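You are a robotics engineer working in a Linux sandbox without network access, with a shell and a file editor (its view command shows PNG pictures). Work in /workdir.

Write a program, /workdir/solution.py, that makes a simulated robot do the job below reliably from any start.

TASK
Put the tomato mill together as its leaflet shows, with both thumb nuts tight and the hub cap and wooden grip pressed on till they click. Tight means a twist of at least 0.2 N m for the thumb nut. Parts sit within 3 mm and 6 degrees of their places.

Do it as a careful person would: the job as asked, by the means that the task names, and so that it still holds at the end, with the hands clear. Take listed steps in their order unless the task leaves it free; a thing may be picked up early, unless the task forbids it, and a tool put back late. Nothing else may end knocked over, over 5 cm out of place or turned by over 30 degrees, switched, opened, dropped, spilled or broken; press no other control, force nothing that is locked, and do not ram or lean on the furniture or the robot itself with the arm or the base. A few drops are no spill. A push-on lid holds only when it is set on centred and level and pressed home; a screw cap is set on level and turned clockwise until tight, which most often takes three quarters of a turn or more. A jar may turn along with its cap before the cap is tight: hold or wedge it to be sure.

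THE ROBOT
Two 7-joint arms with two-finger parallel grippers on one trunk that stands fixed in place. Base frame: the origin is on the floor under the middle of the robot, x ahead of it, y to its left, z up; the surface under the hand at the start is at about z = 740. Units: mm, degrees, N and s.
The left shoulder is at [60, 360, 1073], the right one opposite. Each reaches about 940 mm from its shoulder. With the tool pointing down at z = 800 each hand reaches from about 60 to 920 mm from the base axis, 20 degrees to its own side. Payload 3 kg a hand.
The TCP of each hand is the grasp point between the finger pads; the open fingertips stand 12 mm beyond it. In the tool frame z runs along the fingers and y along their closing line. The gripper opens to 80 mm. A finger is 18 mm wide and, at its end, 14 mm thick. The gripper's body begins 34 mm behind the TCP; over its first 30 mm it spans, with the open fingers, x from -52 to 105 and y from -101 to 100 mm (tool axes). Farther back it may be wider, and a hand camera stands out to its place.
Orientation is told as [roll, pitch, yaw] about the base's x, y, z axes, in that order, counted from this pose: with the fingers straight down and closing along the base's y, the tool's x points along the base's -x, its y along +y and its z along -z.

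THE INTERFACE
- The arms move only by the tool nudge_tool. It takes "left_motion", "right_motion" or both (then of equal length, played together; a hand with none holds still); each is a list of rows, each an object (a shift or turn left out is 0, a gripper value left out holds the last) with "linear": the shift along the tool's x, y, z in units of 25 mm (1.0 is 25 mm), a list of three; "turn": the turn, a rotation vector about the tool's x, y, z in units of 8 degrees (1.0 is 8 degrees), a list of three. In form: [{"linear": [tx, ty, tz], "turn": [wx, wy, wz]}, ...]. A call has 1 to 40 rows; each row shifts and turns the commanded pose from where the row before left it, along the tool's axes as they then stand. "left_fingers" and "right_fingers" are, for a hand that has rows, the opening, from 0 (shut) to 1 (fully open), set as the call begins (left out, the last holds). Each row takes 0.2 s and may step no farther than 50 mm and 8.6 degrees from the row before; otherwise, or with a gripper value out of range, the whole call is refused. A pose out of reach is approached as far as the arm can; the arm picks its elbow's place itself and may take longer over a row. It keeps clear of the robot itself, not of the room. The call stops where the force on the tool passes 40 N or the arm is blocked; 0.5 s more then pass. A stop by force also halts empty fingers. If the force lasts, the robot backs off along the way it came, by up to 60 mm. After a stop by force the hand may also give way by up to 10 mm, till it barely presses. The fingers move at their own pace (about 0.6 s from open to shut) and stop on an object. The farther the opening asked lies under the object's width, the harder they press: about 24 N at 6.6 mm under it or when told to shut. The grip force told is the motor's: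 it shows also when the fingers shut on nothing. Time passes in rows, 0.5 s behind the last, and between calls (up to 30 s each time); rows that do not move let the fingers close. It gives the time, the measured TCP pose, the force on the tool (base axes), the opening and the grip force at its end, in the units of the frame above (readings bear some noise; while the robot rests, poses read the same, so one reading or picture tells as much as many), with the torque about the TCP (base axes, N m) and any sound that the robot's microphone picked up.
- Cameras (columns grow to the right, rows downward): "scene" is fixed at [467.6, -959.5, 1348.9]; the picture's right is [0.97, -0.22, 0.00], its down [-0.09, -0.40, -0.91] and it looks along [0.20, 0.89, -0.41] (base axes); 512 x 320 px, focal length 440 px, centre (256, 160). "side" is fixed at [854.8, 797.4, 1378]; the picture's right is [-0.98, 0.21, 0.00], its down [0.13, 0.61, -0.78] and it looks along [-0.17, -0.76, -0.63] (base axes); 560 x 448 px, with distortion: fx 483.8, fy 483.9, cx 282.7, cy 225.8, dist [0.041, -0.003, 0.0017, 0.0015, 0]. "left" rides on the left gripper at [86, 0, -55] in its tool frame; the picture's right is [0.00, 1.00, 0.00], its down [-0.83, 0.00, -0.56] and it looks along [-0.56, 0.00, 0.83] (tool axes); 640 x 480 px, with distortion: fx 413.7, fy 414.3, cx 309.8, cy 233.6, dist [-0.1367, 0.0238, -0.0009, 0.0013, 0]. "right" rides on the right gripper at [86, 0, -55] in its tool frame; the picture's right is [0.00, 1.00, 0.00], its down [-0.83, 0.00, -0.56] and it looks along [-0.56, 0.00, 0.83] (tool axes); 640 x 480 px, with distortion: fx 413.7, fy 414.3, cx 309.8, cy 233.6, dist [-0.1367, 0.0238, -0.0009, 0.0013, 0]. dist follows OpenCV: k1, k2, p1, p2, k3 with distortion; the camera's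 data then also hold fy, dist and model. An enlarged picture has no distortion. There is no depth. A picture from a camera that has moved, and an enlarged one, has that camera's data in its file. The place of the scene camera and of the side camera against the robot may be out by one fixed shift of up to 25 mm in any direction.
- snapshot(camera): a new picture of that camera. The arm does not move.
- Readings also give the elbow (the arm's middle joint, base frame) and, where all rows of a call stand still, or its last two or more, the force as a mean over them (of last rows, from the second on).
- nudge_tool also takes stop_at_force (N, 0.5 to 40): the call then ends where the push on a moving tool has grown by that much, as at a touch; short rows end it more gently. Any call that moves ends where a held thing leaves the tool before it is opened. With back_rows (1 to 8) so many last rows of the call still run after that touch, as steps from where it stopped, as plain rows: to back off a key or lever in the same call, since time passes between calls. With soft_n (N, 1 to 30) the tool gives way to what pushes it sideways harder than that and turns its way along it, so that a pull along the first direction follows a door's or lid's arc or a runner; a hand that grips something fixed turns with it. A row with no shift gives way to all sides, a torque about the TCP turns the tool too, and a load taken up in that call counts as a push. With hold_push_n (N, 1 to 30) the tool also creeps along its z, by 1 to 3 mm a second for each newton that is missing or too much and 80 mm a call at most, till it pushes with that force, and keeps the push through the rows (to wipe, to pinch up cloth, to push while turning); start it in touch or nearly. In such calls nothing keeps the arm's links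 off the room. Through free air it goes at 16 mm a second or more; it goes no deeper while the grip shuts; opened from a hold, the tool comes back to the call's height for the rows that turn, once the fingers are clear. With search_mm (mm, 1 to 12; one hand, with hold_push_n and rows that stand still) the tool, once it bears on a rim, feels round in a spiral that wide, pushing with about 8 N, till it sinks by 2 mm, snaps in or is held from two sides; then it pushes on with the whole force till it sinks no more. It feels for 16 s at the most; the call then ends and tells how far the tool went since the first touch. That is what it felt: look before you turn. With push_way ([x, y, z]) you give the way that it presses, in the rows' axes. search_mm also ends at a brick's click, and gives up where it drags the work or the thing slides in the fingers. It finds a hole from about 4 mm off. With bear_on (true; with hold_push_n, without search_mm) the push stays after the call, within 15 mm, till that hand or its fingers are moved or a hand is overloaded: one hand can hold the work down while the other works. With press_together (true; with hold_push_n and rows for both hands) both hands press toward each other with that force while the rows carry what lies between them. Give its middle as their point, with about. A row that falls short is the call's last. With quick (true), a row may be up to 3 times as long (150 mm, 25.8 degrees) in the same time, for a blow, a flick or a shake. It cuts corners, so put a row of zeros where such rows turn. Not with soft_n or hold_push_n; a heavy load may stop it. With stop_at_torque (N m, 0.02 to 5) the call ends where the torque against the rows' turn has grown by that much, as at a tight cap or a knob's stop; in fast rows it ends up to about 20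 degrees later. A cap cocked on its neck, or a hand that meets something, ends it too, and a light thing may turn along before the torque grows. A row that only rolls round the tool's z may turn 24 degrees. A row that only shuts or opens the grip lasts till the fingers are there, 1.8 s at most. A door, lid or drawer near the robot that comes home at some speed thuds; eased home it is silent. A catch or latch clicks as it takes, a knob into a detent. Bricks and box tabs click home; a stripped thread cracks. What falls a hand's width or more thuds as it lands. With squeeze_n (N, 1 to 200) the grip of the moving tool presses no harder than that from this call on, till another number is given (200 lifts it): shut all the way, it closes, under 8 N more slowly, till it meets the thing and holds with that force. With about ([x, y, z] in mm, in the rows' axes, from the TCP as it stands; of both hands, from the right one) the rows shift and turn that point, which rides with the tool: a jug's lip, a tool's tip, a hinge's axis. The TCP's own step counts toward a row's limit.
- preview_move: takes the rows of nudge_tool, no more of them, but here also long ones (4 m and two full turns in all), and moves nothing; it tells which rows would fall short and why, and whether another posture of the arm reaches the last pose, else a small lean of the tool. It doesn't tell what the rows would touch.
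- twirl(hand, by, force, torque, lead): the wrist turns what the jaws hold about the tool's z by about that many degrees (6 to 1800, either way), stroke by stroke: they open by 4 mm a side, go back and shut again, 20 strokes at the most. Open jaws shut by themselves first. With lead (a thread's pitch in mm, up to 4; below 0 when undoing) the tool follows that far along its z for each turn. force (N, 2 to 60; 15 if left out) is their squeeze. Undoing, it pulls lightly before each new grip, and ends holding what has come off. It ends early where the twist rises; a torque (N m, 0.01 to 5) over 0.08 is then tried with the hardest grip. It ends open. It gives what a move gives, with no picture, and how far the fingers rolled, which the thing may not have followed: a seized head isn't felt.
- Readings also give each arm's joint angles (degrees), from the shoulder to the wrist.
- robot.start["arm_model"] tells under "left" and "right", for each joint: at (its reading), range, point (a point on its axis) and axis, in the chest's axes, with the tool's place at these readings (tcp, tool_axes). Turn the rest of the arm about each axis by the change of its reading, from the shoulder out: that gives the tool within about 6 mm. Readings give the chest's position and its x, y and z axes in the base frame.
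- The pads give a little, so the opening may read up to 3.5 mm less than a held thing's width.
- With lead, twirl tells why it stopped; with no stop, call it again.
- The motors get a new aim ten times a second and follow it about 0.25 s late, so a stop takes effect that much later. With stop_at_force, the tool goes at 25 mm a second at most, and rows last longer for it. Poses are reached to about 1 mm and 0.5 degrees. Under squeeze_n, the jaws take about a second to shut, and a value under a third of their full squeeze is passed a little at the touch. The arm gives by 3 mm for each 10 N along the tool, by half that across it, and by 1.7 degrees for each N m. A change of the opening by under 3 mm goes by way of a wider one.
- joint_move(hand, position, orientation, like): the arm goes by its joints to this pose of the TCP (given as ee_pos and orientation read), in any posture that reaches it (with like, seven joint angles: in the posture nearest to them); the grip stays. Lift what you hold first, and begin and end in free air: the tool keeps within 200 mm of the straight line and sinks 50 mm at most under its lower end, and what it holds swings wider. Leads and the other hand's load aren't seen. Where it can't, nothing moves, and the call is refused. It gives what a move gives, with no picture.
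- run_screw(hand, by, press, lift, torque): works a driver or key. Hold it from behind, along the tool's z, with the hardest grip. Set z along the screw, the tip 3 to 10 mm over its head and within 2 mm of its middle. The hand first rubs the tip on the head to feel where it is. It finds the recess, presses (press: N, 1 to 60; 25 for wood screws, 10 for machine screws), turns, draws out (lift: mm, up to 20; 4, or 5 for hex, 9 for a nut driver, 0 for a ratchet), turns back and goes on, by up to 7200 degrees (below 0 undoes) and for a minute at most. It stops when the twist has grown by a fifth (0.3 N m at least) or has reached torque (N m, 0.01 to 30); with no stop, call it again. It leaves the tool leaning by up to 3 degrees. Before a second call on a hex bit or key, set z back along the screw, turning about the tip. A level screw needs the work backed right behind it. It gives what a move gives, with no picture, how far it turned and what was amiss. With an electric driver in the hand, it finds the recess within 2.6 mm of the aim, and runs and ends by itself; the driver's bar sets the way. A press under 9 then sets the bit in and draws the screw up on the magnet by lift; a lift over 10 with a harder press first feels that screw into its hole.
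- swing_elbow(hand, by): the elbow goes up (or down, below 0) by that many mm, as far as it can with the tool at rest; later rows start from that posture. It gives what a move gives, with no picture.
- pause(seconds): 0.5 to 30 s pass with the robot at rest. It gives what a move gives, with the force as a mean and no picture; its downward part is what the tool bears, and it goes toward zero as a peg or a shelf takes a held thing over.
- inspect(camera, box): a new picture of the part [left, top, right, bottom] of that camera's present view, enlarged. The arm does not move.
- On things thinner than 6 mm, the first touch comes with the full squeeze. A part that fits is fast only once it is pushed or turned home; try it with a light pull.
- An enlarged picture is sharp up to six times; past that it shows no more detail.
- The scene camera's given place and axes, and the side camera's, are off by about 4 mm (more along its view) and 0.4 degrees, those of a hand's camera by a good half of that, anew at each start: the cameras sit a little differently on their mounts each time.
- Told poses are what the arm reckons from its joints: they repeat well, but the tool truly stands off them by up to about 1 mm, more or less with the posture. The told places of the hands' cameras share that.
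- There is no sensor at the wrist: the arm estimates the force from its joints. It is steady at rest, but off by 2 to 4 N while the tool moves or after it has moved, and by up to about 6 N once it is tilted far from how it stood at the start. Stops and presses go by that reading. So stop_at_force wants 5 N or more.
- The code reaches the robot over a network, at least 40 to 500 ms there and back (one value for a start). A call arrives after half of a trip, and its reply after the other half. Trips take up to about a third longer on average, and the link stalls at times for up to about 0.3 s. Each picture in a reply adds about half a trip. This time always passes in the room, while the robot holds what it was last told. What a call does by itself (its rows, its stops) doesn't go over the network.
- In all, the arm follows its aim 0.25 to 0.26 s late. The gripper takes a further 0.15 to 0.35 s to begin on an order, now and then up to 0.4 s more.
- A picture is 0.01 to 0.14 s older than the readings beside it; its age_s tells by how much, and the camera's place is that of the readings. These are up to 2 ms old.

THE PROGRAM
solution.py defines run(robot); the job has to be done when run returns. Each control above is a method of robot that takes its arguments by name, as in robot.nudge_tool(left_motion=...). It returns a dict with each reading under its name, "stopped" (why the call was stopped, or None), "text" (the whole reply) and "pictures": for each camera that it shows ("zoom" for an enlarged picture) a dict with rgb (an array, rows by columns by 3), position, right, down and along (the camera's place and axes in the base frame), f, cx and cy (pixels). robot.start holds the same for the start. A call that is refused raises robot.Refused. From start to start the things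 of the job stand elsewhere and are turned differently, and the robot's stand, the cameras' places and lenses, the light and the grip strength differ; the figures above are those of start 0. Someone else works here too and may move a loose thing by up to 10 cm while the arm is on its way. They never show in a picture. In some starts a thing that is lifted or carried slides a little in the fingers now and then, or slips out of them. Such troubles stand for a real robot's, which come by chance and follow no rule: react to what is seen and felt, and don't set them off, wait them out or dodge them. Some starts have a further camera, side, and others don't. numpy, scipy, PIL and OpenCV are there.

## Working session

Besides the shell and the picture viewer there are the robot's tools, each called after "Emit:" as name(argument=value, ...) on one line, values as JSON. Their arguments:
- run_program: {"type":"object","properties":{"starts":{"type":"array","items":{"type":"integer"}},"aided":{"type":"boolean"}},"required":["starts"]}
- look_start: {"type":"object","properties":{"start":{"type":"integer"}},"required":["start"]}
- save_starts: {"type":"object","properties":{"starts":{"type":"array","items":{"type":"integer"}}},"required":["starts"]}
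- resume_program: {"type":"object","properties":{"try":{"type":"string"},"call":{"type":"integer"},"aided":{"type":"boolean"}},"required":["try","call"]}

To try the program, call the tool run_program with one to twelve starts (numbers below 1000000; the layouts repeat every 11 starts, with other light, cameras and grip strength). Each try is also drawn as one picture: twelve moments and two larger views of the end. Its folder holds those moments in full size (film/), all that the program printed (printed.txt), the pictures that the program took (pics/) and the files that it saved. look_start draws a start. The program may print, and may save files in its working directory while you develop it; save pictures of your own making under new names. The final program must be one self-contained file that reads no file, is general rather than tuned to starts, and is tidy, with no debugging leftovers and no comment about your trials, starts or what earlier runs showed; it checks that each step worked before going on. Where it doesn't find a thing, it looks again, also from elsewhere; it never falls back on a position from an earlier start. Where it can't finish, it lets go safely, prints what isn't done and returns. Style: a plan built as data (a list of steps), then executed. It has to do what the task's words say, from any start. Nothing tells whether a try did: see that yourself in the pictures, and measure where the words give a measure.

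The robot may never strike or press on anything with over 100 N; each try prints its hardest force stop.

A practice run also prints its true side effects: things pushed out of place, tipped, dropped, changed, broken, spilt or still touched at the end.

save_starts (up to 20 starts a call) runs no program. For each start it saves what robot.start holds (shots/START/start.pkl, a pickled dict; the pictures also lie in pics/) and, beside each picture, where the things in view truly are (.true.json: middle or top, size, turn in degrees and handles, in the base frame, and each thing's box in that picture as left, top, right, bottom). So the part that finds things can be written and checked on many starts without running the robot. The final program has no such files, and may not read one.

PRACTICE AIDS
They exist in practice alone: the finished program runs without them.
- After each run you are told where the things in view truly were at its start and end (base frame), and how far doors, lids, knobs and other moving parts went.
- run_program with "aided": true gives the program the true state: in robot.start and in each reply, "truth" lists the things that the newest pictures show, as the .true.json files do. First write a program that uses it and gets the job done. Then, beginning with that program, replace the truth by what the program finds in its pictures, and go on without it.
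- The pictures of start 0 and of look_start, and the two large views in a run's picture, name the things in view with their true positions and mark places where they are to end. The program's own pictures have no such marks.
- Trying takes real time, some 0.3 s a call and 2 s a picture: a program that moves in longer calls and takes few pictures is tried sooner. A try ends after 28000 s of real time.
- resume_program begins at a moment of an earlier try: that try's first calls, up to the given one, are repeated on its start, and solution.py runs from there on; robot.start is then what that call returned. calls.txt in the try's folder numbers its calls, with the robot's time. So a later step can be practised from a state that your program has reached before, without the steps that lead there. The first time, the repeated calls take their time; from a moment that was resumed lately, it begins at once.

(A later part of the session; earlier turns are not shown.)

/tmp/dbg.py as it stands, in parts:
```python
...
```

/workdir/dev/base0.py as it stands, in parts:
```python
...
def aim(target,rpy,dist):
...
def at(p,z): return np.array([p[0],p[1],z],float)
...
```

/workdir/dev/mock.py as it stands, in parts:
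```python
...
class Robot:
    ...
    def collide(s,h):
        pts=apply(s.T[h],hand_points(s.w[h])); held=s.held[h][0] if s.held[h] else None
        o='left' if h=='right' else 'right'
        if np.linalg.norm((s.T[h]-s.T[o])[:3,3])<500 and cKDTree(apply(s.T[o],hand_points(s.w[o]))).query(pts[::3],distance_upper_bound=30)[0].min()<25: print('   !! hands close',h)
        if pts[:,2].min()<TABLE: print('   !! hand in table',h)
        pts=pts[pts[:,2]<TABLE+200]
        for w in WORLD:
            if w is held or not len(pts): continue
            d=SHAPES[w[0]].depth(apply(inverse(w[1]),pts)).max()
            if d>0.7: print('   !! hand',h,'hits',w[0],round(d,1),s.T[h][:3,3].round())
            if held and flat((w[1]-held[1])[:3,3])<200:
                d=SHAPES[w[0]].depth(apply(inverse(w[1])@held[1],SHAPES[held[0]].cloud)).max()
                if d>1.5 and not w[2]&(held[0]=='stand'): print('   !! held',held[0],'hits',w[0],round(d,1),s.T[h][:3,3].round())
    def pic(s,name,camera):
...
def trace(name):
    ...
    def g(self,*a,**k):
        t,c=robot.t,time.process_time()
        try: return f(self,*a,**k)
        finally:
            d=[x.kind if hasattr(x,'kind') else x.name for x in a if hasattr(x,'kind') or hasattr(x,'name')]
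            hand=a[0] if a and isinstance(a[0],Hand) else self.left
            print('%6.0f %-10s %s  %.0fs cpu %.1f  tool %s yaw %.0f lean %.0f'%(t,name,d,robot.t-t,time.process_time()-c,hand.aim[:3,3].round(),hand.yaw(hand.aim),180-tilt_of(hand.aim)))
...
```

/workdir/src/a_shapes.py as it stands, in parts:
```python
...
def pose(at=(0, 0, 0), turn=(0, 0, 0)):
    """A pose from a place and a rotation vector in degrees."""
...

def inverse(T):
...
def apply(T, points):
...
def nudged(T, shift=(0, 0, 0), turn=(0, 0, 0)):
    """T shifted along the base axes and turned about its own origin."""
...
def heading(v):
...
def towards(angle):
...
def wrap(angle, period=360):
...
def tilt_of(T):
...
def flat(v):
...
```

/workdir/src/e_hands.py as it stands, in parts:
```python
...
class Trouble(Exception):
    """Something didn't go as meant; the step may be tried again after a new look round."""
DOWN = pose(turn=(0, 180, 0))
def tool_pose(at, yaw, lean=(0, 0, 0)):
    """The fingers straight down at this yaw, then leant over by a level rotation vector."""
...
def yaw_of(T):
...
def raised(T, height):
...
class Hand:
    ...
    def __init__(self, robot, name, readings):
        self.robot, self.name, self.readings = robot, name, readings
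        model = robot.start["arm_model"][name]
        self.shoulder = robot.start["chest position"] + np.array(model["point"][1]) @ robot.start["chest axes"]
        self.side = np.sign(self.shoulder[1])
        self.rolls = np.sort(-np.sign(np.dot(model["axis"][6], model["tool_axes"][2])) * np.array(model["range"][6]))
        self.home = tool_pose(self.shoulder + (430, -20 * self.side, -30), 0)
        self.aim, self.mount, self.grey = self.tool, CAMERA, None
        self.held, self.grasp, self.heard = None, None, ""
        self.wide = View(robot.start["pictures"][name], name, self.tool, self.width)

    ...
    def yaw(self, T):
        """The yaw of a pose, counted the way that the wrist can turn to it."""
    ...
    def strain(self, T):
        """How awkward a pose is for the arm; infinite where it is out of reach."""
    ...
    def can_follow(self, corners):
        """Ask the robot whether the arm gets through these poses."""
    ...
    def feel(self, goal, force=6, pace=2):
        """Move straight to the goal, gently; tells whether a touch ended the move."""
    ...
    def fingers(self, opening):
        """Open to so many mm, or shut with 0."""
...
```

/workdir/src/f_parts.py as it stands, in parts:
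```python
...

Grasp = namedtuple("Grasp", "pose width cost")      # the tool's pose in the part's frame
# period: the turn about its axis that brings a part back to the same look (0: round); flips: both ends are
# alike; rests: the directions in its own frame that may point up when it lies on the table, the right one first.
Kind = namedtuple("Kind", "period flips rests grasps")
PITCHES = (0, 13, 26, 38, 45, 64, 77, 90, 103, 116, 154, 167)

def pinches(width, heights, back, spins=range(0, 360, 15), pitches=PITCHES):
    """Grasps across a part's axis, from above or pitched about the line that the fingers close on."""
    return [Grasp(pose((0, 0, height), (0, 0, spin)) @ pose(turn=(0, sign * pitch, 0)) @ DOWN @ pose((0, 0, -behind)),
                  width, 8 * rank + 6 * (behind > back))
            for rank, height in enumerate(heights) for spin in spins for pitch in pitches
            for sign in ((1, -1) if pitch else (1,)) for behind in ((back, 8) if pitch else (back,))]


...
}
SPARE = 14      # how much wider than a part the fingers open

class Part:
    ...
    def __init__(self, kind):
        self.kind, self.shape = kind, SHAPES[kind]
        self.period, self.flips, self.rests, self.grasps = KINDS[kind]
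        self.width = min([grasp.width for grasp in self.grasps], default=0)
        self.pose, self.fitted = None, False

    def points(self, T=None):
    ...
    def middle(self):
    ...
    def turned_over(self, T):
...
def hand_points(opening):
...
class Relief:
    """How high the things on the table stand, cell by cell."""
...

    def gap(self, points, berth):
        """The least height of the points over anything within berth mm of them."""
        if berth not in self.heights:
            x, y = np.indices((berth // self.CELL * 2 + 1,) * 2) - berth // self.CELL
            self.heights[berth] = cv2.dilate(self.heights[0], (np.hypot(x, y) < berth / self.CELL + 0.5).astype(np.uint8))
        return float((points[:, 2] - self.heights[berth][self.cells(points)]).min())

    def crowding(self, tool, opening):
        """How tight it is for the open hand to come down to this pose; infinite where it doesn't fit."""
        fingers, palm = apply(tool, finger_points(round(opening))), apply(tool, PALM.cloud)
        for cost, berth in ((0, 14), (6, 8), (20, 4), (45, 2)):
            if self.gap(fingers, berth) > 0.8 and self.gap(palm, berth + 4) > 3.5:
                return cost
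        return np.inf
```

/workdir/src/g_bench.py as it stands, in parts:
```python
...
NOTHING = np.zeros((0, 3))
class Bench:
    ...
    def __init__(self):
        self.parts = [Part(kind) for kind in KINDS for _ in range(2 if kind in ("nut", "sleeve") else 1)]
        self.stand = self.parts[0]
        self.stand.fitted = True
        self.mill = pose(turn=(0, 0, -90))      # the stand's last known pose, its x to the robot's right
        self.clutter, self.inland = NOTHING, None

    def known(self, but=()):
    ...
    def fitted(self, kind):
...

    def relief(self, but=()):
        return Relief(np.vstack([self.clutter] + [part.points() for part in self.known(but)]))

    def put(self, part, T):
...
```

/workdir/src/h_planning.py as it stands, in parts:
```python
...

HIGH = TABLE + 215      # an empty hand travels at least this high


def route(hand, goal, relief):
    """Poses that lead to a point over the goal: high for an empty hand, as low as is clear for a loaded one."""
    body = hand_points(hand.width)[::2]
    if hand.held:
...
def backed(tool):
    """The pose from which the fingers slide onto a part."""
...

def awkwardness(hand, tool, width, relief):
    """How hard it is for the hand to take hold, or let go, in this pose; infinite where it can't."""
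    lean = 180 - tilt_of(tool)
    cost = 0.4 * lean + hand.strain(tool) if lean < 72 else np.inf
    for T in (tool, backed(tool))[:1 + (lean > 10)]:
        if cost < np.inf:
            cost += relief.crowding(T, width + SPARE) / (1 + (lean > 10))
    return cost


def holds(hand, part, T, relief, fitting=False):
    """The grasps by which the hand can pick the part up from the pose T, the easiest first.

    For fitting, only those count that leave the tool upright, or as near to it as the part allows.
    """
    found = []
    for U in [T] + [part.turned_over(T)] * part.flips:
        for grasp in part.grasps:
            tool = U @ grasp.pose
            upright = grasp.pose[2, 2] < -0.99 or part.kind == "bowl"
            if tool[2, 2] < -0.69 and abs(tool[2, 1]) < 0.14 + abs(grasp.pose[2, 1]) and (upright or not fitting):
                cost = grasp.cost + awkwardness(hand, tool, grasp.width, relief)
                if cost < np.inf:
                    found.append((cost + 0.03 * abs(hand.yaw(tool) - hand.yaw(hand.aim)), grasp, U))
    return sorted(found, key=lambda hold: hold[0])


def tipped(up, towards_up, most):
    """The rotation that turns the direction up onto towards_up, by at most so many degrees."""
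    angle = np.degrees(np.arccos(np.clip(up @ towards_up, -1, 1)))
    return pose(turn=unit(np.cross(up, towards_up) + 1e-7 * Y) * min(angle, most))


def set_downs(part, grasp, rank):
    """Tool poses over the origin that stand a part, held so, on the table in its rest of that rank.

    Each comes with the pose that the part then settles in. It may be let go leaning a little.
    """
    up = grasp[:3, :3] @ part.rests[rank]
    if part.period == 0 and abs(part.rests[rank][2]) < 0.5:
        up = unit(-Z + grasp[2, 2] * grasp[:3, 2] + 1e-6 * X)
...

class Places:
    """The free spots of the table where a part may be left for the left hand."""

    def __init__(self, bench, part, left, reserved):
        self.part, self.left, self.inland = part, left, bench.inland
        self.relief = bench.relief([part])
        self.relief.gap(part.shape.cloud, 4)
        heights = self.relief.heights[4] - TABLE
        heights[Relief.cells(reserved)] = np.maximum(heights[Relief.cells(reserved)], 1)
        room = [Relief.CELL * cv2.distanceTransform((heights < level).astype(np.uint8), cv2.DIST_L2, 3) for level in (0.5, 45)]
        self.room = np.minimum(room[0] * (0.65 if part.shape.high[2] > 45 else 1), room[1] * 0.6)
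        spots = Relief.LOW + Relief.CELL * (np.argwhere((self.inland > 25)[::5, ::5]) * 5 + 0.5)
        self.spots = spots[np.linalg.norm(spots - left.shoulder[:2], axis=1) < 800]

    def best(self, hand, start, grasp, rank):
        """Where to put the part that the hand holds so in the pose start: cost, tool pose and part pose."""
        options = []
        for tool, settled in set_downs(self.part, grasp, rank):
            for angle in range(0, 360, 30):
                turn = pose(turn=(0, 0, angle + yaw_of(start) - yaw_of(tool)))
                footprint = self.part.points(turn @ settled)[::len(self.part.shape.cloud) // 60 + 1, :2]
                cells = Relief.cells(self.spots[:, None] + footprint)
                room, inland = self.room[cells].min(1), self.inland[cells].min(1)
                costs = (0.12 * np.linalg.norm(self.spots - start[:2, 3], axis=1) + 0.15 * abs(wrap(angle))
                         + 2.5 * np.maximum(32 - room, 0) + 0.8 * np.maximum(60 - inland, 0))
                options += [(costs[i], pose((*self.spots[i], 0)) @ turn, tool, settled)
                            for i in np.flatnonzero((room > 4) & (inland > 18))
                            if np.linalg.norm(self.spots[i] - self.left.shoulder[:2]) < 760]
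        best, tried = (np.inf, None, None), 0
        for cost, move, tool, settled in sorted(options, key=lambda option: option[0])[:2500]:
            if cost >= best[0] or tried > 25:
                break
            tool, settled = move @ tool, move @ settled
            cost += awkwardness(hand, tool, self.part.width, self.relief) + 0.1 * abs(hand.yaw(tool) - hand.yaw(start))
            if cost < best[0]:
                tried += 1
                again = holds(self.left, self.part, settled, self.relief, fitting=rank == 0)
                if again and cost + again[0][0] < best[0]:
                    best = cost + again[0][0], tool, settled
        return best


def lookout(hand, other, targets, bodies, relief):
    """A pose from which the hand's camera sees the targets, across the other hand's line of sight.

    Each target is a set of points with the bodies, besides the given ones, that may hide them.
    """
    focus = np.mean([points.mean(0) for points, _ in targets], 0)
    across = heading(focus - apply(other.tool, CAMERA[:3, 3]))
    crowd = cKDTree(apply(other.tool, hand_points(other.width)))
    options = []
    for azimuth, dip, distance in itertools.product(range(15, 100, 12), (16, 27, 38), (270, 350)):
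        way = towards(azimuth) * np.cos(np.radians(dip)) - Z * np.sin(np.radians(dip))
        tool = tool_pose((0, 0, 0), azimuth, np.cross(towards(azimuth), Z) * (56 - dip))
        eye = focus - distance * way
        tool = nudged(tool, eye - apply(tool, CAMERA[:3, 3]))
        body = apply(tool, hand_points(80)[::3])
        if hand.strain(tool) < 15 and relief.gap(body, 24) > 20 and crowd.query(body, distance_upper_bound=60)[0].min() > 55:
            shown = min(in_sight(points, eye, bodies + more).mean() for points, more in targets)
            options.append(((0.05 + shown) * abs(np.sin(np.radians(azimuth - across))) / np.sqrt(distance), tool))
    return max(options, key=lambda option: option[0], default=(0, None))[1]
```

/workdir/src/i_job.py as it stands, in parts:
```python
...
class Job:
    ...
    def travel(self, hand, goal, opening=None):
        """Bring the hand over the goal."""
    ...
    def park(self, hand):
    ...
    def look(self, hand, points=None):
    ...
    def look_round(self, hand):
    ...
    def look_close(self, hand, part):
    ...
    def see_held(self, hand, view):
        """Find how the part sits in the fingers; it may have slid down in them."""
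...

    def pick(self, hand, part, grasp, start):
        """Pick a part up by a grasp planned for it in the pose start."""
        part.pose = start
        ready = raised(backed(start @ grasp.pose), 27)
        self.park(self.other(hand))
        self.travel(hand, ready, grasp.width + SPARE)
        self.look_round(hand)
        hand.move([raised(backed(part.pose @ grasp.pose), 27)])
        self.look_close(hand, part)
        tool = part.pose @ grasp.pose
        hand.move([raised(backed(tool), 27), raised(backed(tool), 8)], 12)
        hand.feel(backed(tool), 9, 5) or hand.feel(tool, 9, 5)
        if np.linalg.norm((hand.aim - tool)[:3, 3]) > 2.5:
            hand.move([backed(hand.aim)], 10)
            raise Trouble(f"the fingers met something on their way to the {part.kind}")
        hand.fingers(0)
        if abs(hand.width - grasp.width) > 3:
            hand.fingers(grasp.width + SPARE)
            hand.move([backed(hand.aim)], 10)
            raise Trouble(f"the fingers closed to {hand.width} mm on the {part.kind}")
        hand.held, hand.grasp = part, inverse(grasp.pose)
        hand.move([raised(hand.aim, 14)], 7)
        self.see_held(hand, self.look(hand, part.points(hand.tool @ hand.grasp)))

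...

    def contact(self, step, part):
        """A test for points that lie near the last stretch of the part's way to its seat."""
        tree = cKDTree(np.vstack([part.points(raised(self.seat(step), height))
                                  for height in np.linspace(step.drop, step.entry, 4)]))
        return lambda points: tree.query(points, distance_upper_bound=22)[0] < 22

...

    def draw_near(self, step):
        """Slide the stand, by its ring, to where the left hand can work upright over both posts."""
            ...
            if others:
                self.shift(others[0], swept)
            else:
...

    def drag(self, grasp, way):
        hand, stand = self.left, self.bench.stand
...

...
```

View /workdir/v/d.png

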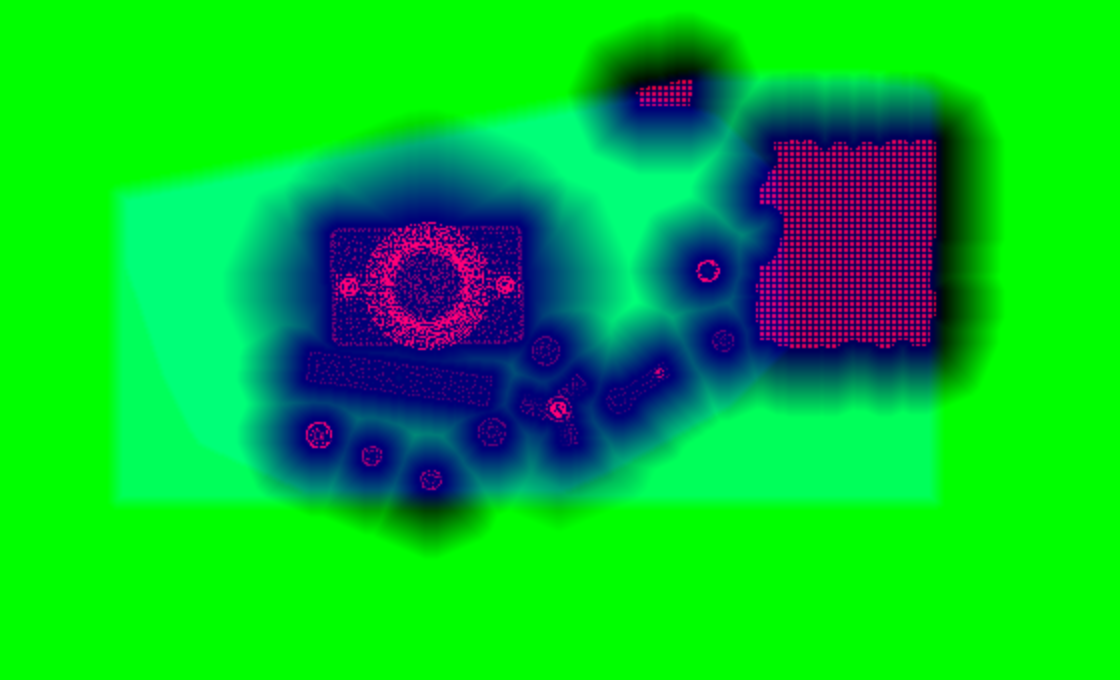

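View /workdir/start0/pics/000_scene.png

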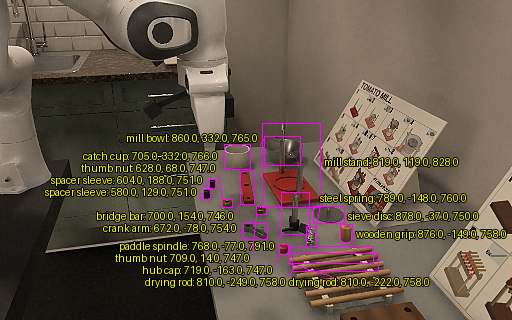

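```bash
cd /workdir; python3 - <<'E'
import re
p='src/h_planning.py'; s=open(p).read()
a=s.index('def awkwardness'); b=s.index('def tipped')
s=s[:a]+'''def awkwardness(hand, tool, width, relief):
    """How hard it is for the hand to take hold, or let go, in this pose; infinite where it can't."""
    lean = 180 - tilt_of(tool)
    cost = 0.4 * lean + hand.strain(tool) if lean < 72 else np.inf
    for T in (tool, backed(tool))[:1 + (lean > 10)]:
        if cost < np.inf:
            cost += relief.crowding(T, width + SPARE) / (1 + (lean > 10))
    return cost


class Room:
    """What stands round a part. With clearing, loose parts count as things that may be moved first."""
    TOLL = 130      # the cost of moving one

    def __init__(self, bench, part, clearing=False):
        self.part, self.relief = part, bench.relief([part])
        self.loose = {other: Relief(other.points()) for other in bench.loose([part]) if clearing}
        self.fixed = bench.relief([part, *self.loose]) if clearing else self.relief

    def hindrance(self, hand, tool):
        """How hard it is to take hold in this pose, and the loose parts that have to go first."""
        cost = awkwardness(hand, tool, self.part.width, self.relief)
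        if cost < np.inf or not self.loose:
            return cost, set()
        cost = awkwardness(hand, tool, self.part.width, self.fixed) + 20
        return cost, {other for other, relief in self.loose.items()
                      if cost < np.inf and flat(other.middle() - tool[:3, 3]) < 170 + other.shape.radius
                      and awkwardness(hand, tool, self.part.width, relief) == np.inf}

    def holds(self, hand, T, fitting=False):
        """The ways for the hand to pick the part up from the pose T, the easiest first.

        For fitting, only those count that leave the tool upright, or as near to it as the part allows.
        """
        part, found = self.part, []
        for U in [T] + [part.turned_over(T)] * part.flips:
            for grasp in part.grasps:
                tool = U @ grasp.pose
                upright = grasp.pose[2, 2] < -0.99 or part.kind == "bowl"
                if tool[2, 2] < -0.69 and abs(tool[2, 1]) < 0.14 + abs(grasp.pose[2, 1]) and (upright or not fitting):
                    cost, others = self.hindrance(hand, tool)
                    if cost < np.inf:
                        cost += grasp.cost + 0.03 * abs(hand.yaw(tool) - hand.yaw(hand.aim))
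                        found.append(Hold(cost, hand, grasp.pose, U, tool, others))
        return sorted(found, key=lambda hold: hold.cost + self.TOLL * len(hold.others))


'''+s[b:]
s=s.replace('''HIGH = TABLE + 215      # an empty hand travels at least this high
''','''HIGH = TABLE + 215      # an empty hand travels at least this high
# others are the loose parts in the way; room is the space that a plan needs, as points.
Hold = namedtuple("Hold", "cost hand grasp start tool others")
Spot = namedtuple("Spot", "cost tool settled others room")
NOWHERE = Spot(np.inf, None, None, set(), NOTHING)
''')
a=s.index('class Places'); b=s.index('def lookout')
s=s[:a]+'''class Places:
    """The spots of the table where a part may be left: for the left hand, or if need be anywhere."""

    def __init__(self, bench, room, left, reserved, anywhere):
        self.room, self.part, self.left, self.inland, self.anywhere = room, room.part, left, bench.inland, anywhere
        tall = self.part.shape.high[2]
        heights = room.fixed.widened(4) - TABLE
        taken = Relief(reserved[reserved[:, 2] < TABLE + tall + 12] * (1, 1, 0) + (TABLE + 1) * Z).widened(10) - TABLE
        far = [Relief.CELL * cv2.distanceTransform((np.maximum(heights, taken) < level).astype(np.uint8), cv2.DIST_L2, 3)
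               for level in (0.5, 45)]
        self.space = np.minimum(far[0] * (0.65 if tall > 45 else 1), far[1] * 0.6)
        spots = Relief.LOW + Relief.CELL * (np.argwhere((self.inland > 25)[::5, ::5]) * 5 + 0.5)
        reach = np.linalg.norm(spots - left.shoulder[:2], axis=1)
        self.spots = spots[(reach < 785) | anywhere]
        self.remote = Room.TOLL * (reach[(reach < 785) | anywhere] >= 785)

    def options(self, hold, rank):
        """Set-downs on which the part finds room, the likeliest first: cost, tool and part poses, parts in the way."""
        options, loose = [], list(self.room.loose)
        for tool, settled in set_downs(self.part, inverse(hold.grasp), rank):
            for angle in range(0, 360, 20):
                turn = pose(turn=(0, 0, angle + yaw_of(hold.tool) - yaw_of(tool)))
                footprint = self.part.points(turn @ settled)[::len(self.part.shape.cloud) // 80 + 1, :2]
                cells = Relief.cells(self.spots[:, None] + footprint)
                space, inland = self.space[cells].min(1), self.inland[cells].min(1)
                met = np.array([self.room.loose[other].widened(14)[cells].max(1) > TABLE for other in loose], bool)
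                met = met.reshape(len(loose), len(self.spots))
                costs = (0.12 * np.linalg.norm(self.spots - hold.tool[:2, 3], axis=1) + 0.15 * abs(wrap(angle))
                         + 2.5 * np.maximum(32 - space, 0) + 0.8 * np.maximum(60 - inland, 0) + self.remote)
                options += [(costs[i], pose((*self.spots[i], 0)) @ turn, tool, settled,
                             hold.others | {other for other, hit in zip(loose, met[:, i]) if hit})
                            for i in np.flatnonzero((space > 4) & (inland > 18))]
        return sorted(options, key=lambda option: option[0] + Room.TOLL * len(option[-1]))

    def best(self, hold, rank):
        """The best spot for the part, held so, to lie in its rest of that rank."""
        hand, best, tried = hold.hand, NOWHERE, 0
        for cost, move, tool, settled, others in self.options(hold, rank):
            if cost + Room.TOLL * len(others) >= best.cost or tried > 25:
                break
            tool, settled = move @ tool, move @ settled
            more, crowd = self.room.hindrance(hand, tool) if hand.side * tool[1, 3] > -220 else (np.inf, set())
            cost, others = cost + more + 0.1 * abs(hand.yaw(tool) - hand.yaw(hold.tool)), others | crowd
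            if cost + Room.TOLL * len(others) < best.cost:
                tried += 1
                again = self.room.holds(self.left, settled, fitting=rank == 0)[:1]
                if again or self.anywhere:
                    others = others.union(*[next_hold.others for next_hold in again])
                    cost += Room.TOLL * len(others) + (again[0].cost if again else 30)
                    hands = [apply(T, hand_points(self.part.width + SPARE))
                             for U in [hold.tool, tool] + [next_hold.tool for next_hold in again] for T in (U, backed(U))]
                    spot = Spot(cost, tool, settled, others, np.vstack(hands + [self.part.points(settled)]))
                    best = min(best, spot, key=lambda spot: spot.cost)
        return best


'''+s[b:]
open(p,'w').write(s)

p='src/f_parts.py'; s=open(p).read()
a=s.index('    def gap(self, points, berth)'); b=s.index('    def crowding')
s=s[:a]+'''    def widened(self, berth):
        """The heights with each thing grown by berth mm to all sides."""
        if berth not in self.heights:
            x, y = np.indices((berth // self.CELL * 2 + 1,) * 2) - berth // self.CELL
            disc = np.hypot(x, y) < berth / self.CELL + 0.5
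            self.heights[berth] = cv2.dilate(self.heights[0], disc.astype(np.uint8))
        return self.heights[berth]

    def gap(self, points, berth):
        """The least height of the points over anything within berth mm of them."""
        return float((points[:, 2] - self.widened(berth)[self.cells(points)]).min())

'''+s[b:]
s=s.replace('''Grasp = namedtuple("Grasp", "pose width cost")''','''Grasp = namedtuple("Grasp", "pose cost")''')
s=s.replace('''Kind = namedtuple("Kind", "period flips rests grasps")''','''Kind = namedtuple("Kind", "period flips rests width grasps")''')
a=s.index('def pinches'); b=s.index('SPARE = 14')
s=s[:a]+'''def pinches(heights, back, spins=range(0, 360, 15), pitches=PITCHES):
    """Grasps across a part's axis, from above or pitched about the line that the fingers close on."""
    return [Grasp(pose((0, 0, height), (0, 0, spin)) @ pose(turn=(0, sign * pitch, 0)) @ DOWN @ pose((0, 0, -behind)),
                  8 * rank + 6 * (behind > back))
            for rank, height in enumerate(heights) for spin in spins for pitch in pitches
            for sign in ((1, -1) if pitch else (1,)) for behind in ((back, 8) if pitch else (back,))]


def rim_pinches(radius, height, lean, spins):
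    """Grasps of a wall from above."""
    return [Grasp(pose(turn=(0, 0, spin)) @ pose((0, radius, height), (-lean, 0, 0)) @ DOWN @ pose(turn=(0, 0, flip)), 0)
            for spin in spins for flip in (0, 180)]


KINDS = {
    "stand": Kind(180, False, [Z], 4, []),
    "bridge": Kind(180, True, [Z], 28, pinches([8], 6, (0, 180), [0])),
    "bowl": Kind(180, False, [Z], 4, rim_pinches(59.7, 46, 24, (-15, 0, 15, 165, 180, 195))),
    "cup": Kind(0, False, [Z], 3, rim_pinches(39.5, 50, 0, range(0, 360, 15))),
    "spindle": Kind(120, False, [Z], 14, pinches([71, 58], 3)),
    "sieve": Kind(0, False, [Z], 11, pinches([17], 3, pitches=PITCHES[:5])),
    "crank": Kind(360, False, [Z], 24.5, pinches([9.5], 6, (-30, -15, 0, 15, 30, 150, 165, 180, 195, 210), PITCHES[:3])),
    "grip": Kind(0, False, [Z, X, -Z], 24, pinches([26, 12], 6)),
    "nut": Kind(0, False, [Z, X, -Z], 26.5, pinches([9], 6)),
    "sleeve": Kind(0, True, [Z, X], 18.5, pinches([16], 6)),
    "cap": Kind(0, False, [Z, X, -Z], 20, pinches([8.5], 6)),
    "spring": Kind(0, True, [Z, X], 20, pinches([35], 5)),
}
'''+s[b:]
s=s.replace('''        self.period, self.flips, self.rests, self.grasps = KINDS[kind]
        self.width = min([grasp.width for grasp in self.grasps], default=0)
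''','''        self.period, self.flips, self.rests, self.width, self.grasps = KINDS[kind]
''')
open(p,'w').write(s)

p='src/e_hands.py'; s=open(p).read()
s=s.replace("(430, -20 * self.side, -30)","(400, -20 * self.side, 30)")
open(p,'w').write(s)

p='src/i_job.py'; s=open(p).read()
a=s.index('    def pick(self'); b=s.index('    def contact(self')
s=s[:a]+'''    def pick(self, part, hold):
        hand, part.pose = hold.hand, hold.start
        self.park(self.other(hand))
        self.travel(hand, raised(backed(hold.tool), 27), part.width + SPARE)
        self.look_round(hand)
        hand.move([raised(backed(part.pose @ hold.grasp), 27)])
        self.look_close(hand, part)
        tool = part.pose @ hold.grasp
        hand.move([raised(backed(tool), 27), raised(backed(tool), 8)], 12)
        hand.feel(backed(tool), 9, 5) or hand.feel(tool, 9, 5)
        if np.linalg.norm((hand.aim - tool)[:3, 3]) > 2.5:
            hand.move([backed(hand.aim)], 10)
            raise Trouble(f"the fingers met something on their way to the {part.kind}")
        hand.fingers(0)
        if abs(hand.width - part.width) > 3:
            closed = hand.width
            hand.fingers(part.width + SPARE)
            hand.move([backed(hand.aim)], 10)
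            raise Trouble(f"the fingers closed to {closed} mm on the {part.kind}")
        hand.held, hand.grasp = part, inverse(hold.grasp)
        hand.move([raised(hand.aim, 14)], 7)
        self.see_held(hand, self.look(hand, part.points(hand.tool @ hand.grasp)))

    def let_go(self, hand):
        """Open the fingers and draw them back; the part is taken to stay where it is."""
        part, hand.held = hand.held, None
        part.pose = hand.tool @ hand.grasp
        hand.fingers(part.width + SPARE)
        hand.move([backed(hand.aim), raised(backed(hand.aim), 27)], 10)

    def set_down(self, hand, reserved=NOTHING, anywhere=True):
        """Leave the held part on a free spot, the right way up if that can be done."""
        part = hand.held
        places = Places(self.bench, Room(self.bench, part), self.left, reserved, anywhere)
        hold = Hold(0, hand, inverse(hand.grasp), None, hand.aim, set())
        spot = next((spot for rank in range(len(part.rests)) if (spot := places.best(hold, rank)).cost < np.inf), None)
        if spot is None:
            raise Trouble(f"there is no free spot for the {part.kind}")
        self.travel(hand, raised(spot.tool, 12))
        hand.move([raised(spot.tool, 12)], 20)
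        if not hand.feel(raised(spot.tool, -6)):
            raise Trouble(f"the {part.kind} didn't meet the table")
        hand.feel(raised(hand.aim, 0.5), 20)
        self.let_go(hand)
        part.pose = spot.settled

    def gets_there(self, hand, tool):
        easy = hand.strain(tool) == 0 and tilt_of(tool) > 150
        return easy or hand.can_follow([raised(hand.aim, max(HIGH - hand.aim[2, 3], 0)),
                                        raised(backed(tool), HIGH - tool[2, 3]), backed(tool), tool])

    def plan_shift(self, part, reserved, anywhere):
        """A hold by which the part can be taken to a spot, and that spot: as near upright as may be."""
        for rank, clearing in itertools.product(range(len(part.rests)), (False, True)):
            room = Room(self.bench, part, clearing)
            places, plans = Places(self.bench, room, self.left, reserved, anywhere), []
            holds = sorted((hold for hand in self.hands for hold in room.holds(hand, part.pose)),
                           key=lambda hold: hold.cost + Room.TOLL * len(hold.others))
            holds = (hold for hold in holds
                     if set_downs(part, inverse(hold.grasp), rank) and self.gets_there(hold.hand, hold.tool))
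            for tried, hold in enumerate(itertools.islice(holds, 8)):
                spot = places.best(hold, rank)
                plans += [(hold, spot)] * int(spot.cost < np.inf)
                if plans and tried >= 2:
                    break
            if plans:
                return min(plans, key=lambda plan: plan[0].cost + plan[1].cost)
        raise Trouble(f"neither hand can get at the {part.kind}")

    def shift(self, part, reserved=NOTHING, depth=0):
        """Take a part to a free spot outside the reserved space, first clearing what is in the way."""
        for _ in range(3):
            hold, spot = self.plan_shift(part, reserved, depth > 0)
            if not spot.others:
                self.pick(part, hold)
                return self.set_down(hold.hand, reserved, depth > 0)
            if depth < 3:
                for other in sorted(spot.others, key=lambda other: -other.shape.high[2]):
                    self.shift(other, np.vstack([reserved, spot.room]), depth + 1)
        raise Trouble(f"the way to the {part.kind} can't be cleared")

    # ------------------------------------------------------------ putting a part on the mill

    def seat(self, step):
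        return self.bench.fitted(step.guide).pose @ pose(step.at)

    def plan_fit(self, part, step):
        """The easiest way for the left hand to take the part to its seat: cost, hold and the seat's turn."""
        hand, room, seat = self.left, Room(self.bench, part), self.seat(step)
        best, costs = (np.inf, None, None), {}
        for hold in room.holds(hand, part.pose, fitting=True) if part.upright() else []:
            for angle in range(0, 360, part.period or 15):
                tool = raised(seat @ pose(turn=(0, 0, angle)) @ hold.grasp, step.drop)
                key = tuple(np.round(tool[:3], 1).ravel())
                if key not in costs:
                    costs[key] = (room.hindrance(hand, tool)[0] + hand.strain(raised(tool, step.entry + 14))
                                  + 0.3 * abs(wrap(yaw_of(tool) + 40)))
                cost = (hold.cost + costs[key] + 0.08 * abs(hand.yaw(tool) - hand.yaw(hold.tool))
                        + 0.02 * flat((hold.tool - seat)[:3, 3]))
                best = min(best, (cost, hold, angle), key=lambda option: option[0])
        return best

    def fetch(self, step):
        """Get a part for this step into the left hand; tells the turn with which it is to sit."""
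        for _ in range(5):
            parts = [part for part in self.bench.loose() if part.kind == step.kind]
            if not parts:
                raise Trouble(f"no {step.kind} can be found")
            cost, hold, angle, part = min(((*self.plan_fit(part, step), part) for part in parts), key=lambda plan: plan[0])
            if cost < np.inf:
                self.pick(part, hold)
                return angle
            self.shift(max(parts, key=lambda part: (part.upright(), -flat(part.middle() - self.left.shoulder))))
        raise Trouble(f"the {step.kind} can't be brought to hand")

'''+s[b:]
s=s.replace("self.shift(others[0], swept)","self.shift(others[0], swept, 1)")
open(p,'w').write(s)

p='dev/mock.py'; s=open(p).read()
s=s.replace("            hand=a[0] if a and isinstance(a[0],Hand) else self.left","            hand=a[0] if a and isinstance(a[0],Hand) else a[1].hand if name=='pick' else self.left; d+=[hand.name]")
open(p,'w').write(s)
E
export OMP_NUM_THREADS=1 OPENBLAS_NUM_THREADS=1; timeout 550 python3 dev/mock.py 0 v 2>&1 | uniq | head -120
```

```text
     0 survey     ['left']  16s cpu 0.2  tool [ 460.  340. 1103.] yaw 0 lean 0
    17 pick       ['bridge', 'left']  17s cpu 0.2  tool [700. 154. 768.] yaw -98 lean 0
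    34 set_down   ['left', 'left']  9s cpu 0.4  tool [661. 131. 799.] yaw -78 lean 0
    42 drag       ['left']  24s cpu 0.4  tool [731. 147. 955.] yaw 72 lean 0
     0 carry_out  ['stand', 'left']  67s cpu 2.3  tool [731. 147. 955.] yaw 72 lean 0
    67 pick       ['cup', 'left']  16s cpu 0.2  tool [666. 326. 804.] yaw -82 lean 0
    67 bring_on   ['cup', 'left']  33s cpu 0.9  tool [735. 132. 808.] yaw -89 lean 0
    67 carry_out  ['cup', 'left']  38s cpu 0.9  tool [735. 132. 853.] yaw -89 lean 0
   104 pick       ['bowl', 'left']  19s cpu 0.3  tool [802. 317. 800.] yaw -75 lean 24
   !! held bowl hits stand 3.2 [717. 117. 863.]
   104 bring_on   ['bowl', 'left']  42s cpu 0.8  tool [717. 117. 864.] yaw -74 lean 24
   104 carry_out  ['bowl', 'left']  46s cpu 0.9  tool [710. 115. 907.] yaw -74 lean 24
   153 pick       ['spindle', 'right']  18s cpu 0.2  tool [771. -80. 828.] yaw 82 lean 0
   171 set_down   ['right', 'right']  11s cpu 1.1  tool [ 671. -129.  859.] yaw 2 lean 0
   181 pick       ['grip', 'right']  18s cpu 0.2  tool [ 873. -148.  787.] yaw 164 lean 26
   199 set_down   ['right', 'right']  10s cpu 1.5  tool [714. -52. 817.] yaw 204 lean 26
   212 pick       ['sieve', 'right']  14s cpu 0.2  tool [873. -40. 777.] yaw 215 lean 45
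   226 set_down   ['right', 'right']  12s cpu 1.1  tool [621.  -6. 803.] yaw 215 lean 45
   238 pick       ['sieve', 'left']  24s cpu 0.3  tool [636.   4. 774.] yaw -40 lean 0
   !! held sieve hits bowl 2.7 [775. 133. 840.]
   !! held sieve hits bowl 3.0 [775. 133. 841.]
   151 bring_on   ['sieve', 'left']  130s cpu 18.3  tool [775. 133. 841.] yaw -44 lean 0
   151 carry_out  ['sieve', 'left']  135s cpu 18.4  tool [775. 133. 886.] yaw -44 lean 0
   285 pick       ['spindle', 'left']  17s cpu 0.3  tool [ 671. -129.  828.] yaw 2 lean 0
   !! held spindle hits sieve 2.9 [774. 133. 897.]
   285 bring_on   ['spindle', 'left']  37s cpu 0.9  tool [774. 133. 898.] yaw -44 lean 0
   285 carry_out  ['spindle', 'left']  42s cpu 1.0  tool [774. 133. 943.] yaw -44 lean 0
   327 pick       ['sleeve', 'left']  16s cpu 0.3  tool [580. 129. 776.] yaw -41 lean 0
   327 bring_on   ['sleeve', 'left']  37s cpu 1.0  tool [776.  55. 890.] yaw -44 lean 0
   327 carry_out  ['sleeve', 'left']  41s cpu 1.1  tool [776.  55. 935.] yaw -44 lean 0
   369 pick       ['sleeve', 'left']  17s cpu 0.3  tool [604. 188. 776.] yaw 5 lean 0
   369 bring_on   ['sleeve', 'left']  39s cpu 0.9  tool [773. 211. 890.] yaw -44 lean 0
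   369 carry_out  ['sleeve', 'left']  44s cpu 1.0  tool [773. 211. 935.] yaw -44 lean 0
   412 pick       ['spring', 'right']  17s cpu 0.3  tool [ 789. -148.  794.] yaw 79 lean 0
   429 set_down   ['right', 'right']  11s cpu 0.7  tool [641.   1. 825.] yaw 79 lean 0
   440 pick       ['spring', 'left']  20s cpu 0.3  tool [641.   1. 794.] yaw -41 lean 0
   412 bring_on   ['spring', 'left']  70s cpu 3.2  tool [774. 133. 897.] yaw -59 lean 0
   412 carry_out  ['spring', 'left']  75s cpu 3.3  tool [774. 133. 942.] yaw -59 lean 0
   487 bring_on   ['bridge', 'left']  0s cpu 0.0  tool [774. 133. 942.] yaw -59 lean 0
bridge: neither hand can get at the bridge
   487 survey     ['left']  19s cpu 0.2  tool [ 460.  340. 1103.] yaw -0 lean 0
   507 bring_on   ['bridge', 'left']  0s cpu 0.0  tool [ 460.  340. 1103.] yaw -0 lean 0
bridge: neither hand can get at the bridge
   507 survey     ['left']  17s cpu 0.2  tool [ 460.  340. 1103.] yaw 0 lean 0
   523 bring_on   ['bridge', 'left']  0s cpu 0.0  tool [ 460.  340. 1103.] yaw 0 lean 0
bridge: neither hand can get at the bridge
   523 survey     ['left']  17s cpu 0.2  tool [ 460.  340. 1103.] yaw 0 lean 0
   540 bring_on   ['bridge', 'left']  0s cpu 0.0  tool [ 460.  340. 1103.] yaw 0 lean 0
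bridge: neither hand can get at the bridge
   540 survey     ['left']  17s cpu 0.2  tool [ 460.  340. 1103.] yaw 0 lean 0
   557 bring_on   ['bridge', 'left']  0s cpu 0.0  tool [ 460.  340. 1103.] yaw 0 lean 0
bridge: neither hand can get at the bridge
   557 survey     ['left']  17s cpu 0.2  tool [ 460.  340. 1103.] yaw 0 lean 0
   573 bring_on   ['bridge', 'left']  0s cpu 0.0  tool [ 460.  340. 1103.] yaw 0 lean 0
bridge: neither hand can get at the bridge
   487 carry_out  ['bridge', 'left']  86s cpu 1.3  tool [ 460.  340. 1103.] yaw 0 lean 0
Not done: bridge, nut, nut, crank, cap, grip
START 0 time 575 calls 357 pics 105 cpu 32 fitted 7
```

```bash
cd /workdir; python3 - <<'E'
p='src/h_planning.py'; s=open(p).read()
s=s.replace('''    """What stands round a part. With clearing, loose parts count as things that may be moved first."""
    TOLL = 130      # the cost of moving one

    def __init__(self, bench, part, clearing=False):
        self.part, self.relief = part, bench.relief([part])
        self.loose = {other: Relief(other.points()) for other in bench.loose([part]) if clearing}
        self.fixed = bench.relief([part, *self.loose]) if clearing else self.relief
''','''    """What stands round a part, now or later on.

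    With clearing, loose parts count as things that may be moved first.
    """
    TOLL = 130      # the cost of moving one

    def __init__(self, bench, part, clearing=False, later=False):
        extra = bench.foreseen(part) if later else NOTHING
        self.part, self.relief = part, bench.relief([part], extra)
        self.loose = {other: Relief(other.points()) for other in bench.loose([part]) if clearing}
        self.fixed = bench.relief([part, *self.loose], extra) if clearing else self.relief
''')
s=s.replace('''        tall = self.part.shape.high[2]
''','''        self.later, tall = Room(bench, self.part, bool(room.loose), later=True), self.part.shape.high[2]
''')
s=s.replace('''                again = self.room.holds(self.left, settled, fitting=rank == 0)[:1]
                if again or self.anywhere:
''','''                again = self.later.holds(self.left, settled, fitting=rank == 0)[:1]
                if again or self.anywhere and flat(settled[:3, 3] - self.left.shoulder) > 780:
''')
s=s.replace("tried > 25","tried > 60")
open(p,'w').write(s)

p='src/g_bench.py'; s=open(p).read()
s=s.replace('''    def relief(self, but=()):
        return Relief(np.vstack([self.clutter] + [part.points() for part in self.known(but)]))
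''','''    def relief(self, but=(), extra=NOTHING):
        return Relief(np.vstack([self.clutter, extra] + [part.points() for part in self.known(but)]))

    def foreseen(self, part):
        """The bulk of the mill as it will stand when this part's turn comes."""
        T = nudged(self.mill, self.slide)
        bowl = [] if part.kind in ("cup", "bowl") else [apply(raised(T, 78), SHAPES["bowl"].cloud)]
        return np.vstack([self.stand.points(T)] + bowl)
''')
s=s.replace('''        self.clutter, self.inland = NOTHING, None
''','''        self.slide = np.zeros(3)                # how far it is still to be slid
        self.clutter, self.inland = NOTHING, None
''')
open(p,'w').write(s)

p='src/f_parts.py'; s=open(p).read()
s=s.replace('''28, pinches([8], 6, (0, 180), [0])),''','''28, pinches([8], 6, (0, 180), [0]) + end_pinches(70, 8, 6)),''')
s=s.replace('''def rim_pinches''','''def end_pinches(offset, height, back):
    """Grasps of a bar near either end, pitched outward, for when its middle can't be got at."""
    return [Grasp(pose((sign * offset, 0, height), (0, sign * pitch, 0)) @ DOWN @ pose((0, 0, -back), (0, 0, flip)), 90)
            for sign in (1, -1) for pitch in PITCHES[1:5] for flip in (0, 180)]


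def rim_pinches''')
open(p,'w').write(s)

p='src/i_job.py'; s=open(p).read()
a=s.index('    def draw_near(self'); b=s.index('    def drag(self')
s=s[:a]+'''    def plan_drag(self):
        """How to slide the stand, by its ring, till the left hand can work upright over both posts.

        Tells the tool's pose, the shift, the space that is swept and the loose parts that lie in it.
        """
        hand, stand, relief = self.left, self.bench.stand, self.bench.relief()
        posts = apply(stand.pose, [(POST, 0, 0), (-POST, 0, 0)]) - hand.shoulder
        if max(flat(post) for post in posts) < 784:
            return None, np.zeros(3), stand.points(), []
        options = []
        for angle in heading(-posts.mean(0)) + np.arange(-48, 49, 12):
            way = towards(angle)
            far = next(far for far in range(5, 302) if far > 300 or max(flat(post + far * way) for post in posts) < 778)
            swept = np.vstack([stand.points() + way * share * far for share in np.linspace(0, 1, 6)])
            tree = cKDTree(swept[:, :2])
            others = [part for part in self.bench.loose() if tree.query(part.points()[:, :2])[0].min() < 9]
            if tree.query(self.bench.clutter[:, :2])[0].min(initial=np.inf) > 9:
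                for flip in (90, -90):
                    tool = tool_pose(stand.pose[:3, 3] + 45.1 * way + 31 * Z, angle + flip)
                    cost = awkwardness(hand, raised(tool, 5), stand.width, relief) + far
                    options.append((cost + sum(50 + part.shape.radius for part in others), tool, far * way, swept, others))
        best = min(options, key=lambda option: option[0], default=[np.inf])
        if best[0] == np.inf:
            raise Trouble("the stand can't be slid nearer")
        return best[1:]

    def walled_in(self, part):
        """Whether the growing mill will keep the hands from a part that they can get at now."""
        if flat(part.middle() - self.bench.mill[:3, 3] - self.bench.slide) > 110 + 1.1 * part.shape.radius:
            return False
        rooms = (Room(self.bench, part, True, later) for later in (False, True))
        now, later = (min((hold.cost for hand in self.hands for hold in room.holds(hand, part.pose)), default=1e3)
                      for room in rooms)
        return later > now + 60

    def draw_near(self, step):
        for _ in range(8):
            tool, self.bench.slide, swept, others = self.plan_drag()
            others += [part for part in self.bench.loose() if not others and self.walled_in(part)]
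            if others:
                self.shift(others[0], swept, 1)
            elif tool is not None:
                self.drag(inverse(self.bench.stand.pose) @ tool, self.bench.slide)
            else:
                return
        raise Trouble("the stand doesn't come near enough")

'''+s[b:]
open(p,'w').write(s)
p='dev/mock.py'; s=open(p).read()
s=s.replace("if d>1.5 and not","if d>(3.5 if w[2] or w[0]=='stand' else 1) and not")
open(p,'w').write(s)
E
export OMP_NUM_THREADS=1 OPENBLAS_NUM_THREADS=1; timeout 550 python3 dev/mock.py 0 v 2>&1 | uniq | grep -v carry_out | head -120
```

```text
     0 survey     ['left']  16s cpu 0.2  tool [ 460.  340. 1103.] yaw 0 lean 0
    17 pick       ['bridge', 'left']  17s cpu 0.2  tool [700. 154. 768.] yaw -98 lean 0
    34 set_down   ['left', 'left']  10s cpu 0.5  tool [641. 231. 799.] yaw -78 lean 0
    44 drag       ['left']  24s cpu 0.4  tool [731. 147. 955.] yaw 72 lean 0
    68 pick       ['cup', 'left']  16s cpu 0.3  tool [666. 326. 804.] yaw -82 lean 0
    68 bring_on   ['cup', 'left']  33s cpu 1.1  tool [735. 132. 808.] yaw -89 lean 0
   105 pick       ['bowl', 'left']  19s cpu 0.3  tool [802. 317. 800.] yaw -75 lean 24
   105 bring_on   ['bowl', 'left']  42s cpu 0.9  tool [717. 117. 864.] yaw -74 lean 24
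   154 pick       ['spindle', 'right']  18s cpu 0.2  tool [771. -80. 828.] yaw 82 lean 0
   172 set_down   ['right', 'right']  11s cpu 1.1  tool [ 671. -129.  859.] yaw 2 lean 0
   182 pick       ['grip', 'right']  18s cpu 0.2  tool [ 873. -148.  787.] yaw 164 lean 26
   200 set_down   ['right', 'right']  10s cpu 1.4  tool [714. -52. 817.] yaw 204 lean 26
   213 pick       ['sieve', 'right']  14s cpu 0.2  tool [876. -38. 773.] yaw 215 lean 45
   227 set_down   ['right', 'right']  12s cpu 1.1  tool [629.  -2. 799.] yaw 195 lean 45
   240 pick       ['sieve', 'left']  23s cpu 0.3  tool [643.   2. 774.] yaw -45 lean 0
   152 bring_on   ['sieve', 'left']  130s cpu 17.6  tool [774. 133. 841.] yaw -44 lean 0
   286 pick       ['spindle', 'left']  17s cpu 0.2  tool [ 671. -129.  828.] yaw 2 lean 0
   286 bring_on   ['spindle', 'left']  37s cpu 0.8  tool [774. 133. 898.] yaw -44 lean 0
   328 pick       ['sleeve', 'left']  16s cpu 0.2  tool [580. 129. 776.] yaw -41 lean 0
   328 bring_on   ['sleeve', 'left']  37s cpu 1.0  tool [776.  55. 890.] yaw -44 lean 0
   370 pick       ['sleeve', 'left']  16s cpu 0.2  tool [604. 188. 776.] yaw 5 lean 0
   370 bring_on   ['sleeve', 'left']  38s cpu 0.8  tool [773. 211. 890.] yaw -44 lean 0
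   412 pick       ['spring', 'right']  16s cpu 0.2  tool [ 789. -148.  794.] yaw 79 lean 0
   428 set_down   ['right', 'right']  11s cpu 0.6  tool [641.   1. 825.] yaw 79 lean 0
   439 pick       ['spring', 'left']  20s cpu 0.3  tool [641.   1. 794.] yaw 4 lean 0
   412 bring_on   ['spring', 'left']  70s cpu 3.1  tool [774. 133. 897.] yaw 1 lean 0
   487 pick       ['bridge', 'left']  19s cpu 0.2  tool [641. 231. 768.] yaw -78 lean 0
   487 bring_on   ['bridge', 'left']  39s cpu 0.7  tool [774. 133. 904.] yaw -89 lean 0
   530 pick       ['nut', 'left']  17s cpu 0.2  tool [628.  68. 769.] yaw -18 lean 0
   530 bring_on   ['nut', 'left']  34s cpu 0.7  tool [775.  55. 924.] yaw -44 lean 0
   645 pick       ['nut', 'right']  18s cpu 0.2  tool [708.  13. 769.] yaw 56 lean 13
   663 set_down   ['right', 'right']  10s cpu 0.7  tool [669.   8. 800.] yaw 56 lean 13
   673 pick       ['nut', 'left']  20s cpu 0.3  tool [672.  12. 769.] yaw 11 lean 0
   644 bring_on   ['nut', 'left']  67s cpu 3.5  tool [773. 211. 924.] yaw -44 lean 0
   791 pick       ['crank', 'left']  13s cpu 0.2  tool [660. -60. 770.] yaw -26 lean 0
   791 bring_on   ['crank', 'left']  32s cpu 0.6  tool [774. 133. 921.] yaw -59 lean 0
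   828 pick       ['cap', 'right']  17s cpu 0.2  tool [ 719. -163.  768.] yaw 86 lean 0
   845 set_down   ['right', 'right']  9s cpu 0.6  tool [681. -99. 800.] yaw 86 lean 0
   854 pick       ['cap', 'left']  20s cpu 0.3  tool [681. -99. 769.] yaw -49 lean 0
   828 bring_on   ['cap', 'left']  65s cpu 3.1  tool [774. 133. 933.] yaw -44 lean 0
   898 pick       ['grip', 'left']  17s cpu 0.2  tool [724. -47. 786.] yaw 9 lean 0
   898 bring_on   ['grip', 'left']  34s cpu 0.8  tool [775.  85. 950.] yaw -44 lean 0
The mill is put together.
START 0 time 943 calls 504 pics 143 cpu 39 fitted 13
```

```bash
cd /workdir; export OMP_NUM_THREADS=1 OPENBLAS_NUM_THREADS=1; mkdir -p mk; seq 1 10 | xargs -P2 -I{} sh -c 'timeout 280 python3 dev/mock.py {} v > mk/{}.txt 2>&1'; for i in $(seq 1 10); do echo "== $i: moves $(grep -c set_down mk/$i.txt): $(grep -B1 set_down mk/$i.txt | grep pick | sed "s/.*\['\(.*\)', '\(.\).*'\].*/\1-\2/" | tr '\n' ' ')"; grep -v '^ *[0-9]' mk/$i.txt | uniq | cut -c1-150 | head -12; done
```

```text
== 1: moves 0: 
stand: neither hand can get at the bridge
Not done: stand, cup, bowl, sieve, spindle, sleeve, sleeve, spring, bridge, nut, nut, crank, cap, grip
START 1 time 102 calls 61 pics 24 cpu 22 fitted 0
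== 2: moves 8: sleeve-l bridge-l bridge-l spindle-r grip-r crank-r sieve-r spring-r 
The mill is put together.
START 2 time 963 calls 521 pics 146 cpu 97 fitted 13
== 3: moves 7: bridge-l spindle-r sleeve-l sleeve-l spring-r cap-r 
   !! hands close right
   !! hands close left
   !! hands close right
grip: neither hand can get at the grip
Not done: grip
START 3 time 969 calls 523 pics 154 cpu 76 fitted 12
== 4: moves 4: crank-l sieve-r spindle-r spring-r 
bridge: neither hand can get at the bridge
Not done: bridge, nut, nut, crank, cap, grip
START 4 time 551 calls 338 pics 102 cpu 56 fitted 7
== 5: moves 5: bridge-l spindle-r sieve-r spring-r grip-r 
   !! hands close left
The mill is put together.
START 5 time 880 calls 469 pics 137 cpu 67 fitted 13
== 6: moves 7: crank-l bridge-l sieve-r spindle-r spring-r cap-r grip-r 
   !! hands close left
The mill is put together.
START 6 time 936 calls 502 pics 143 cpu 64 fitted 13
== 7: moves 7: crank-r bridge-l spindle-r bridge-l sieve-r spring-r grip-r 
   !! hands close left
The mill is put together.
START 7 time 944 calls 507 pics 143 cpu 72 fitted 13
== 8: moves 6: bridge-l 
stand: there is no free spot for the bridge
   !! dropped bridge 14.0
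Not done: stand, cup, bowl, sieve, spindle, sleeve, sleeve, spring, bridge, nut, nut, crank, cap, grip
START 8 time 40 calls 24 pics 7 cpu 22 fitted 0
== 9: moves 7: bridge-l crank-l sieve-r spindle-r spring-r cap-r grip-r 
   !! hands close left
The mill is put together.
START 9 time 956 calls 509 pics 143 cpu 75 fitted 13
== 10: moves 7: bridge-l sleeve-l sieve-r spindle-r sleeve-r spring-r grip-r 
   !! hands close left
The mill is put together.
START 10 time 938 calls 504 pics 143 cpu 57 fitted 13
```

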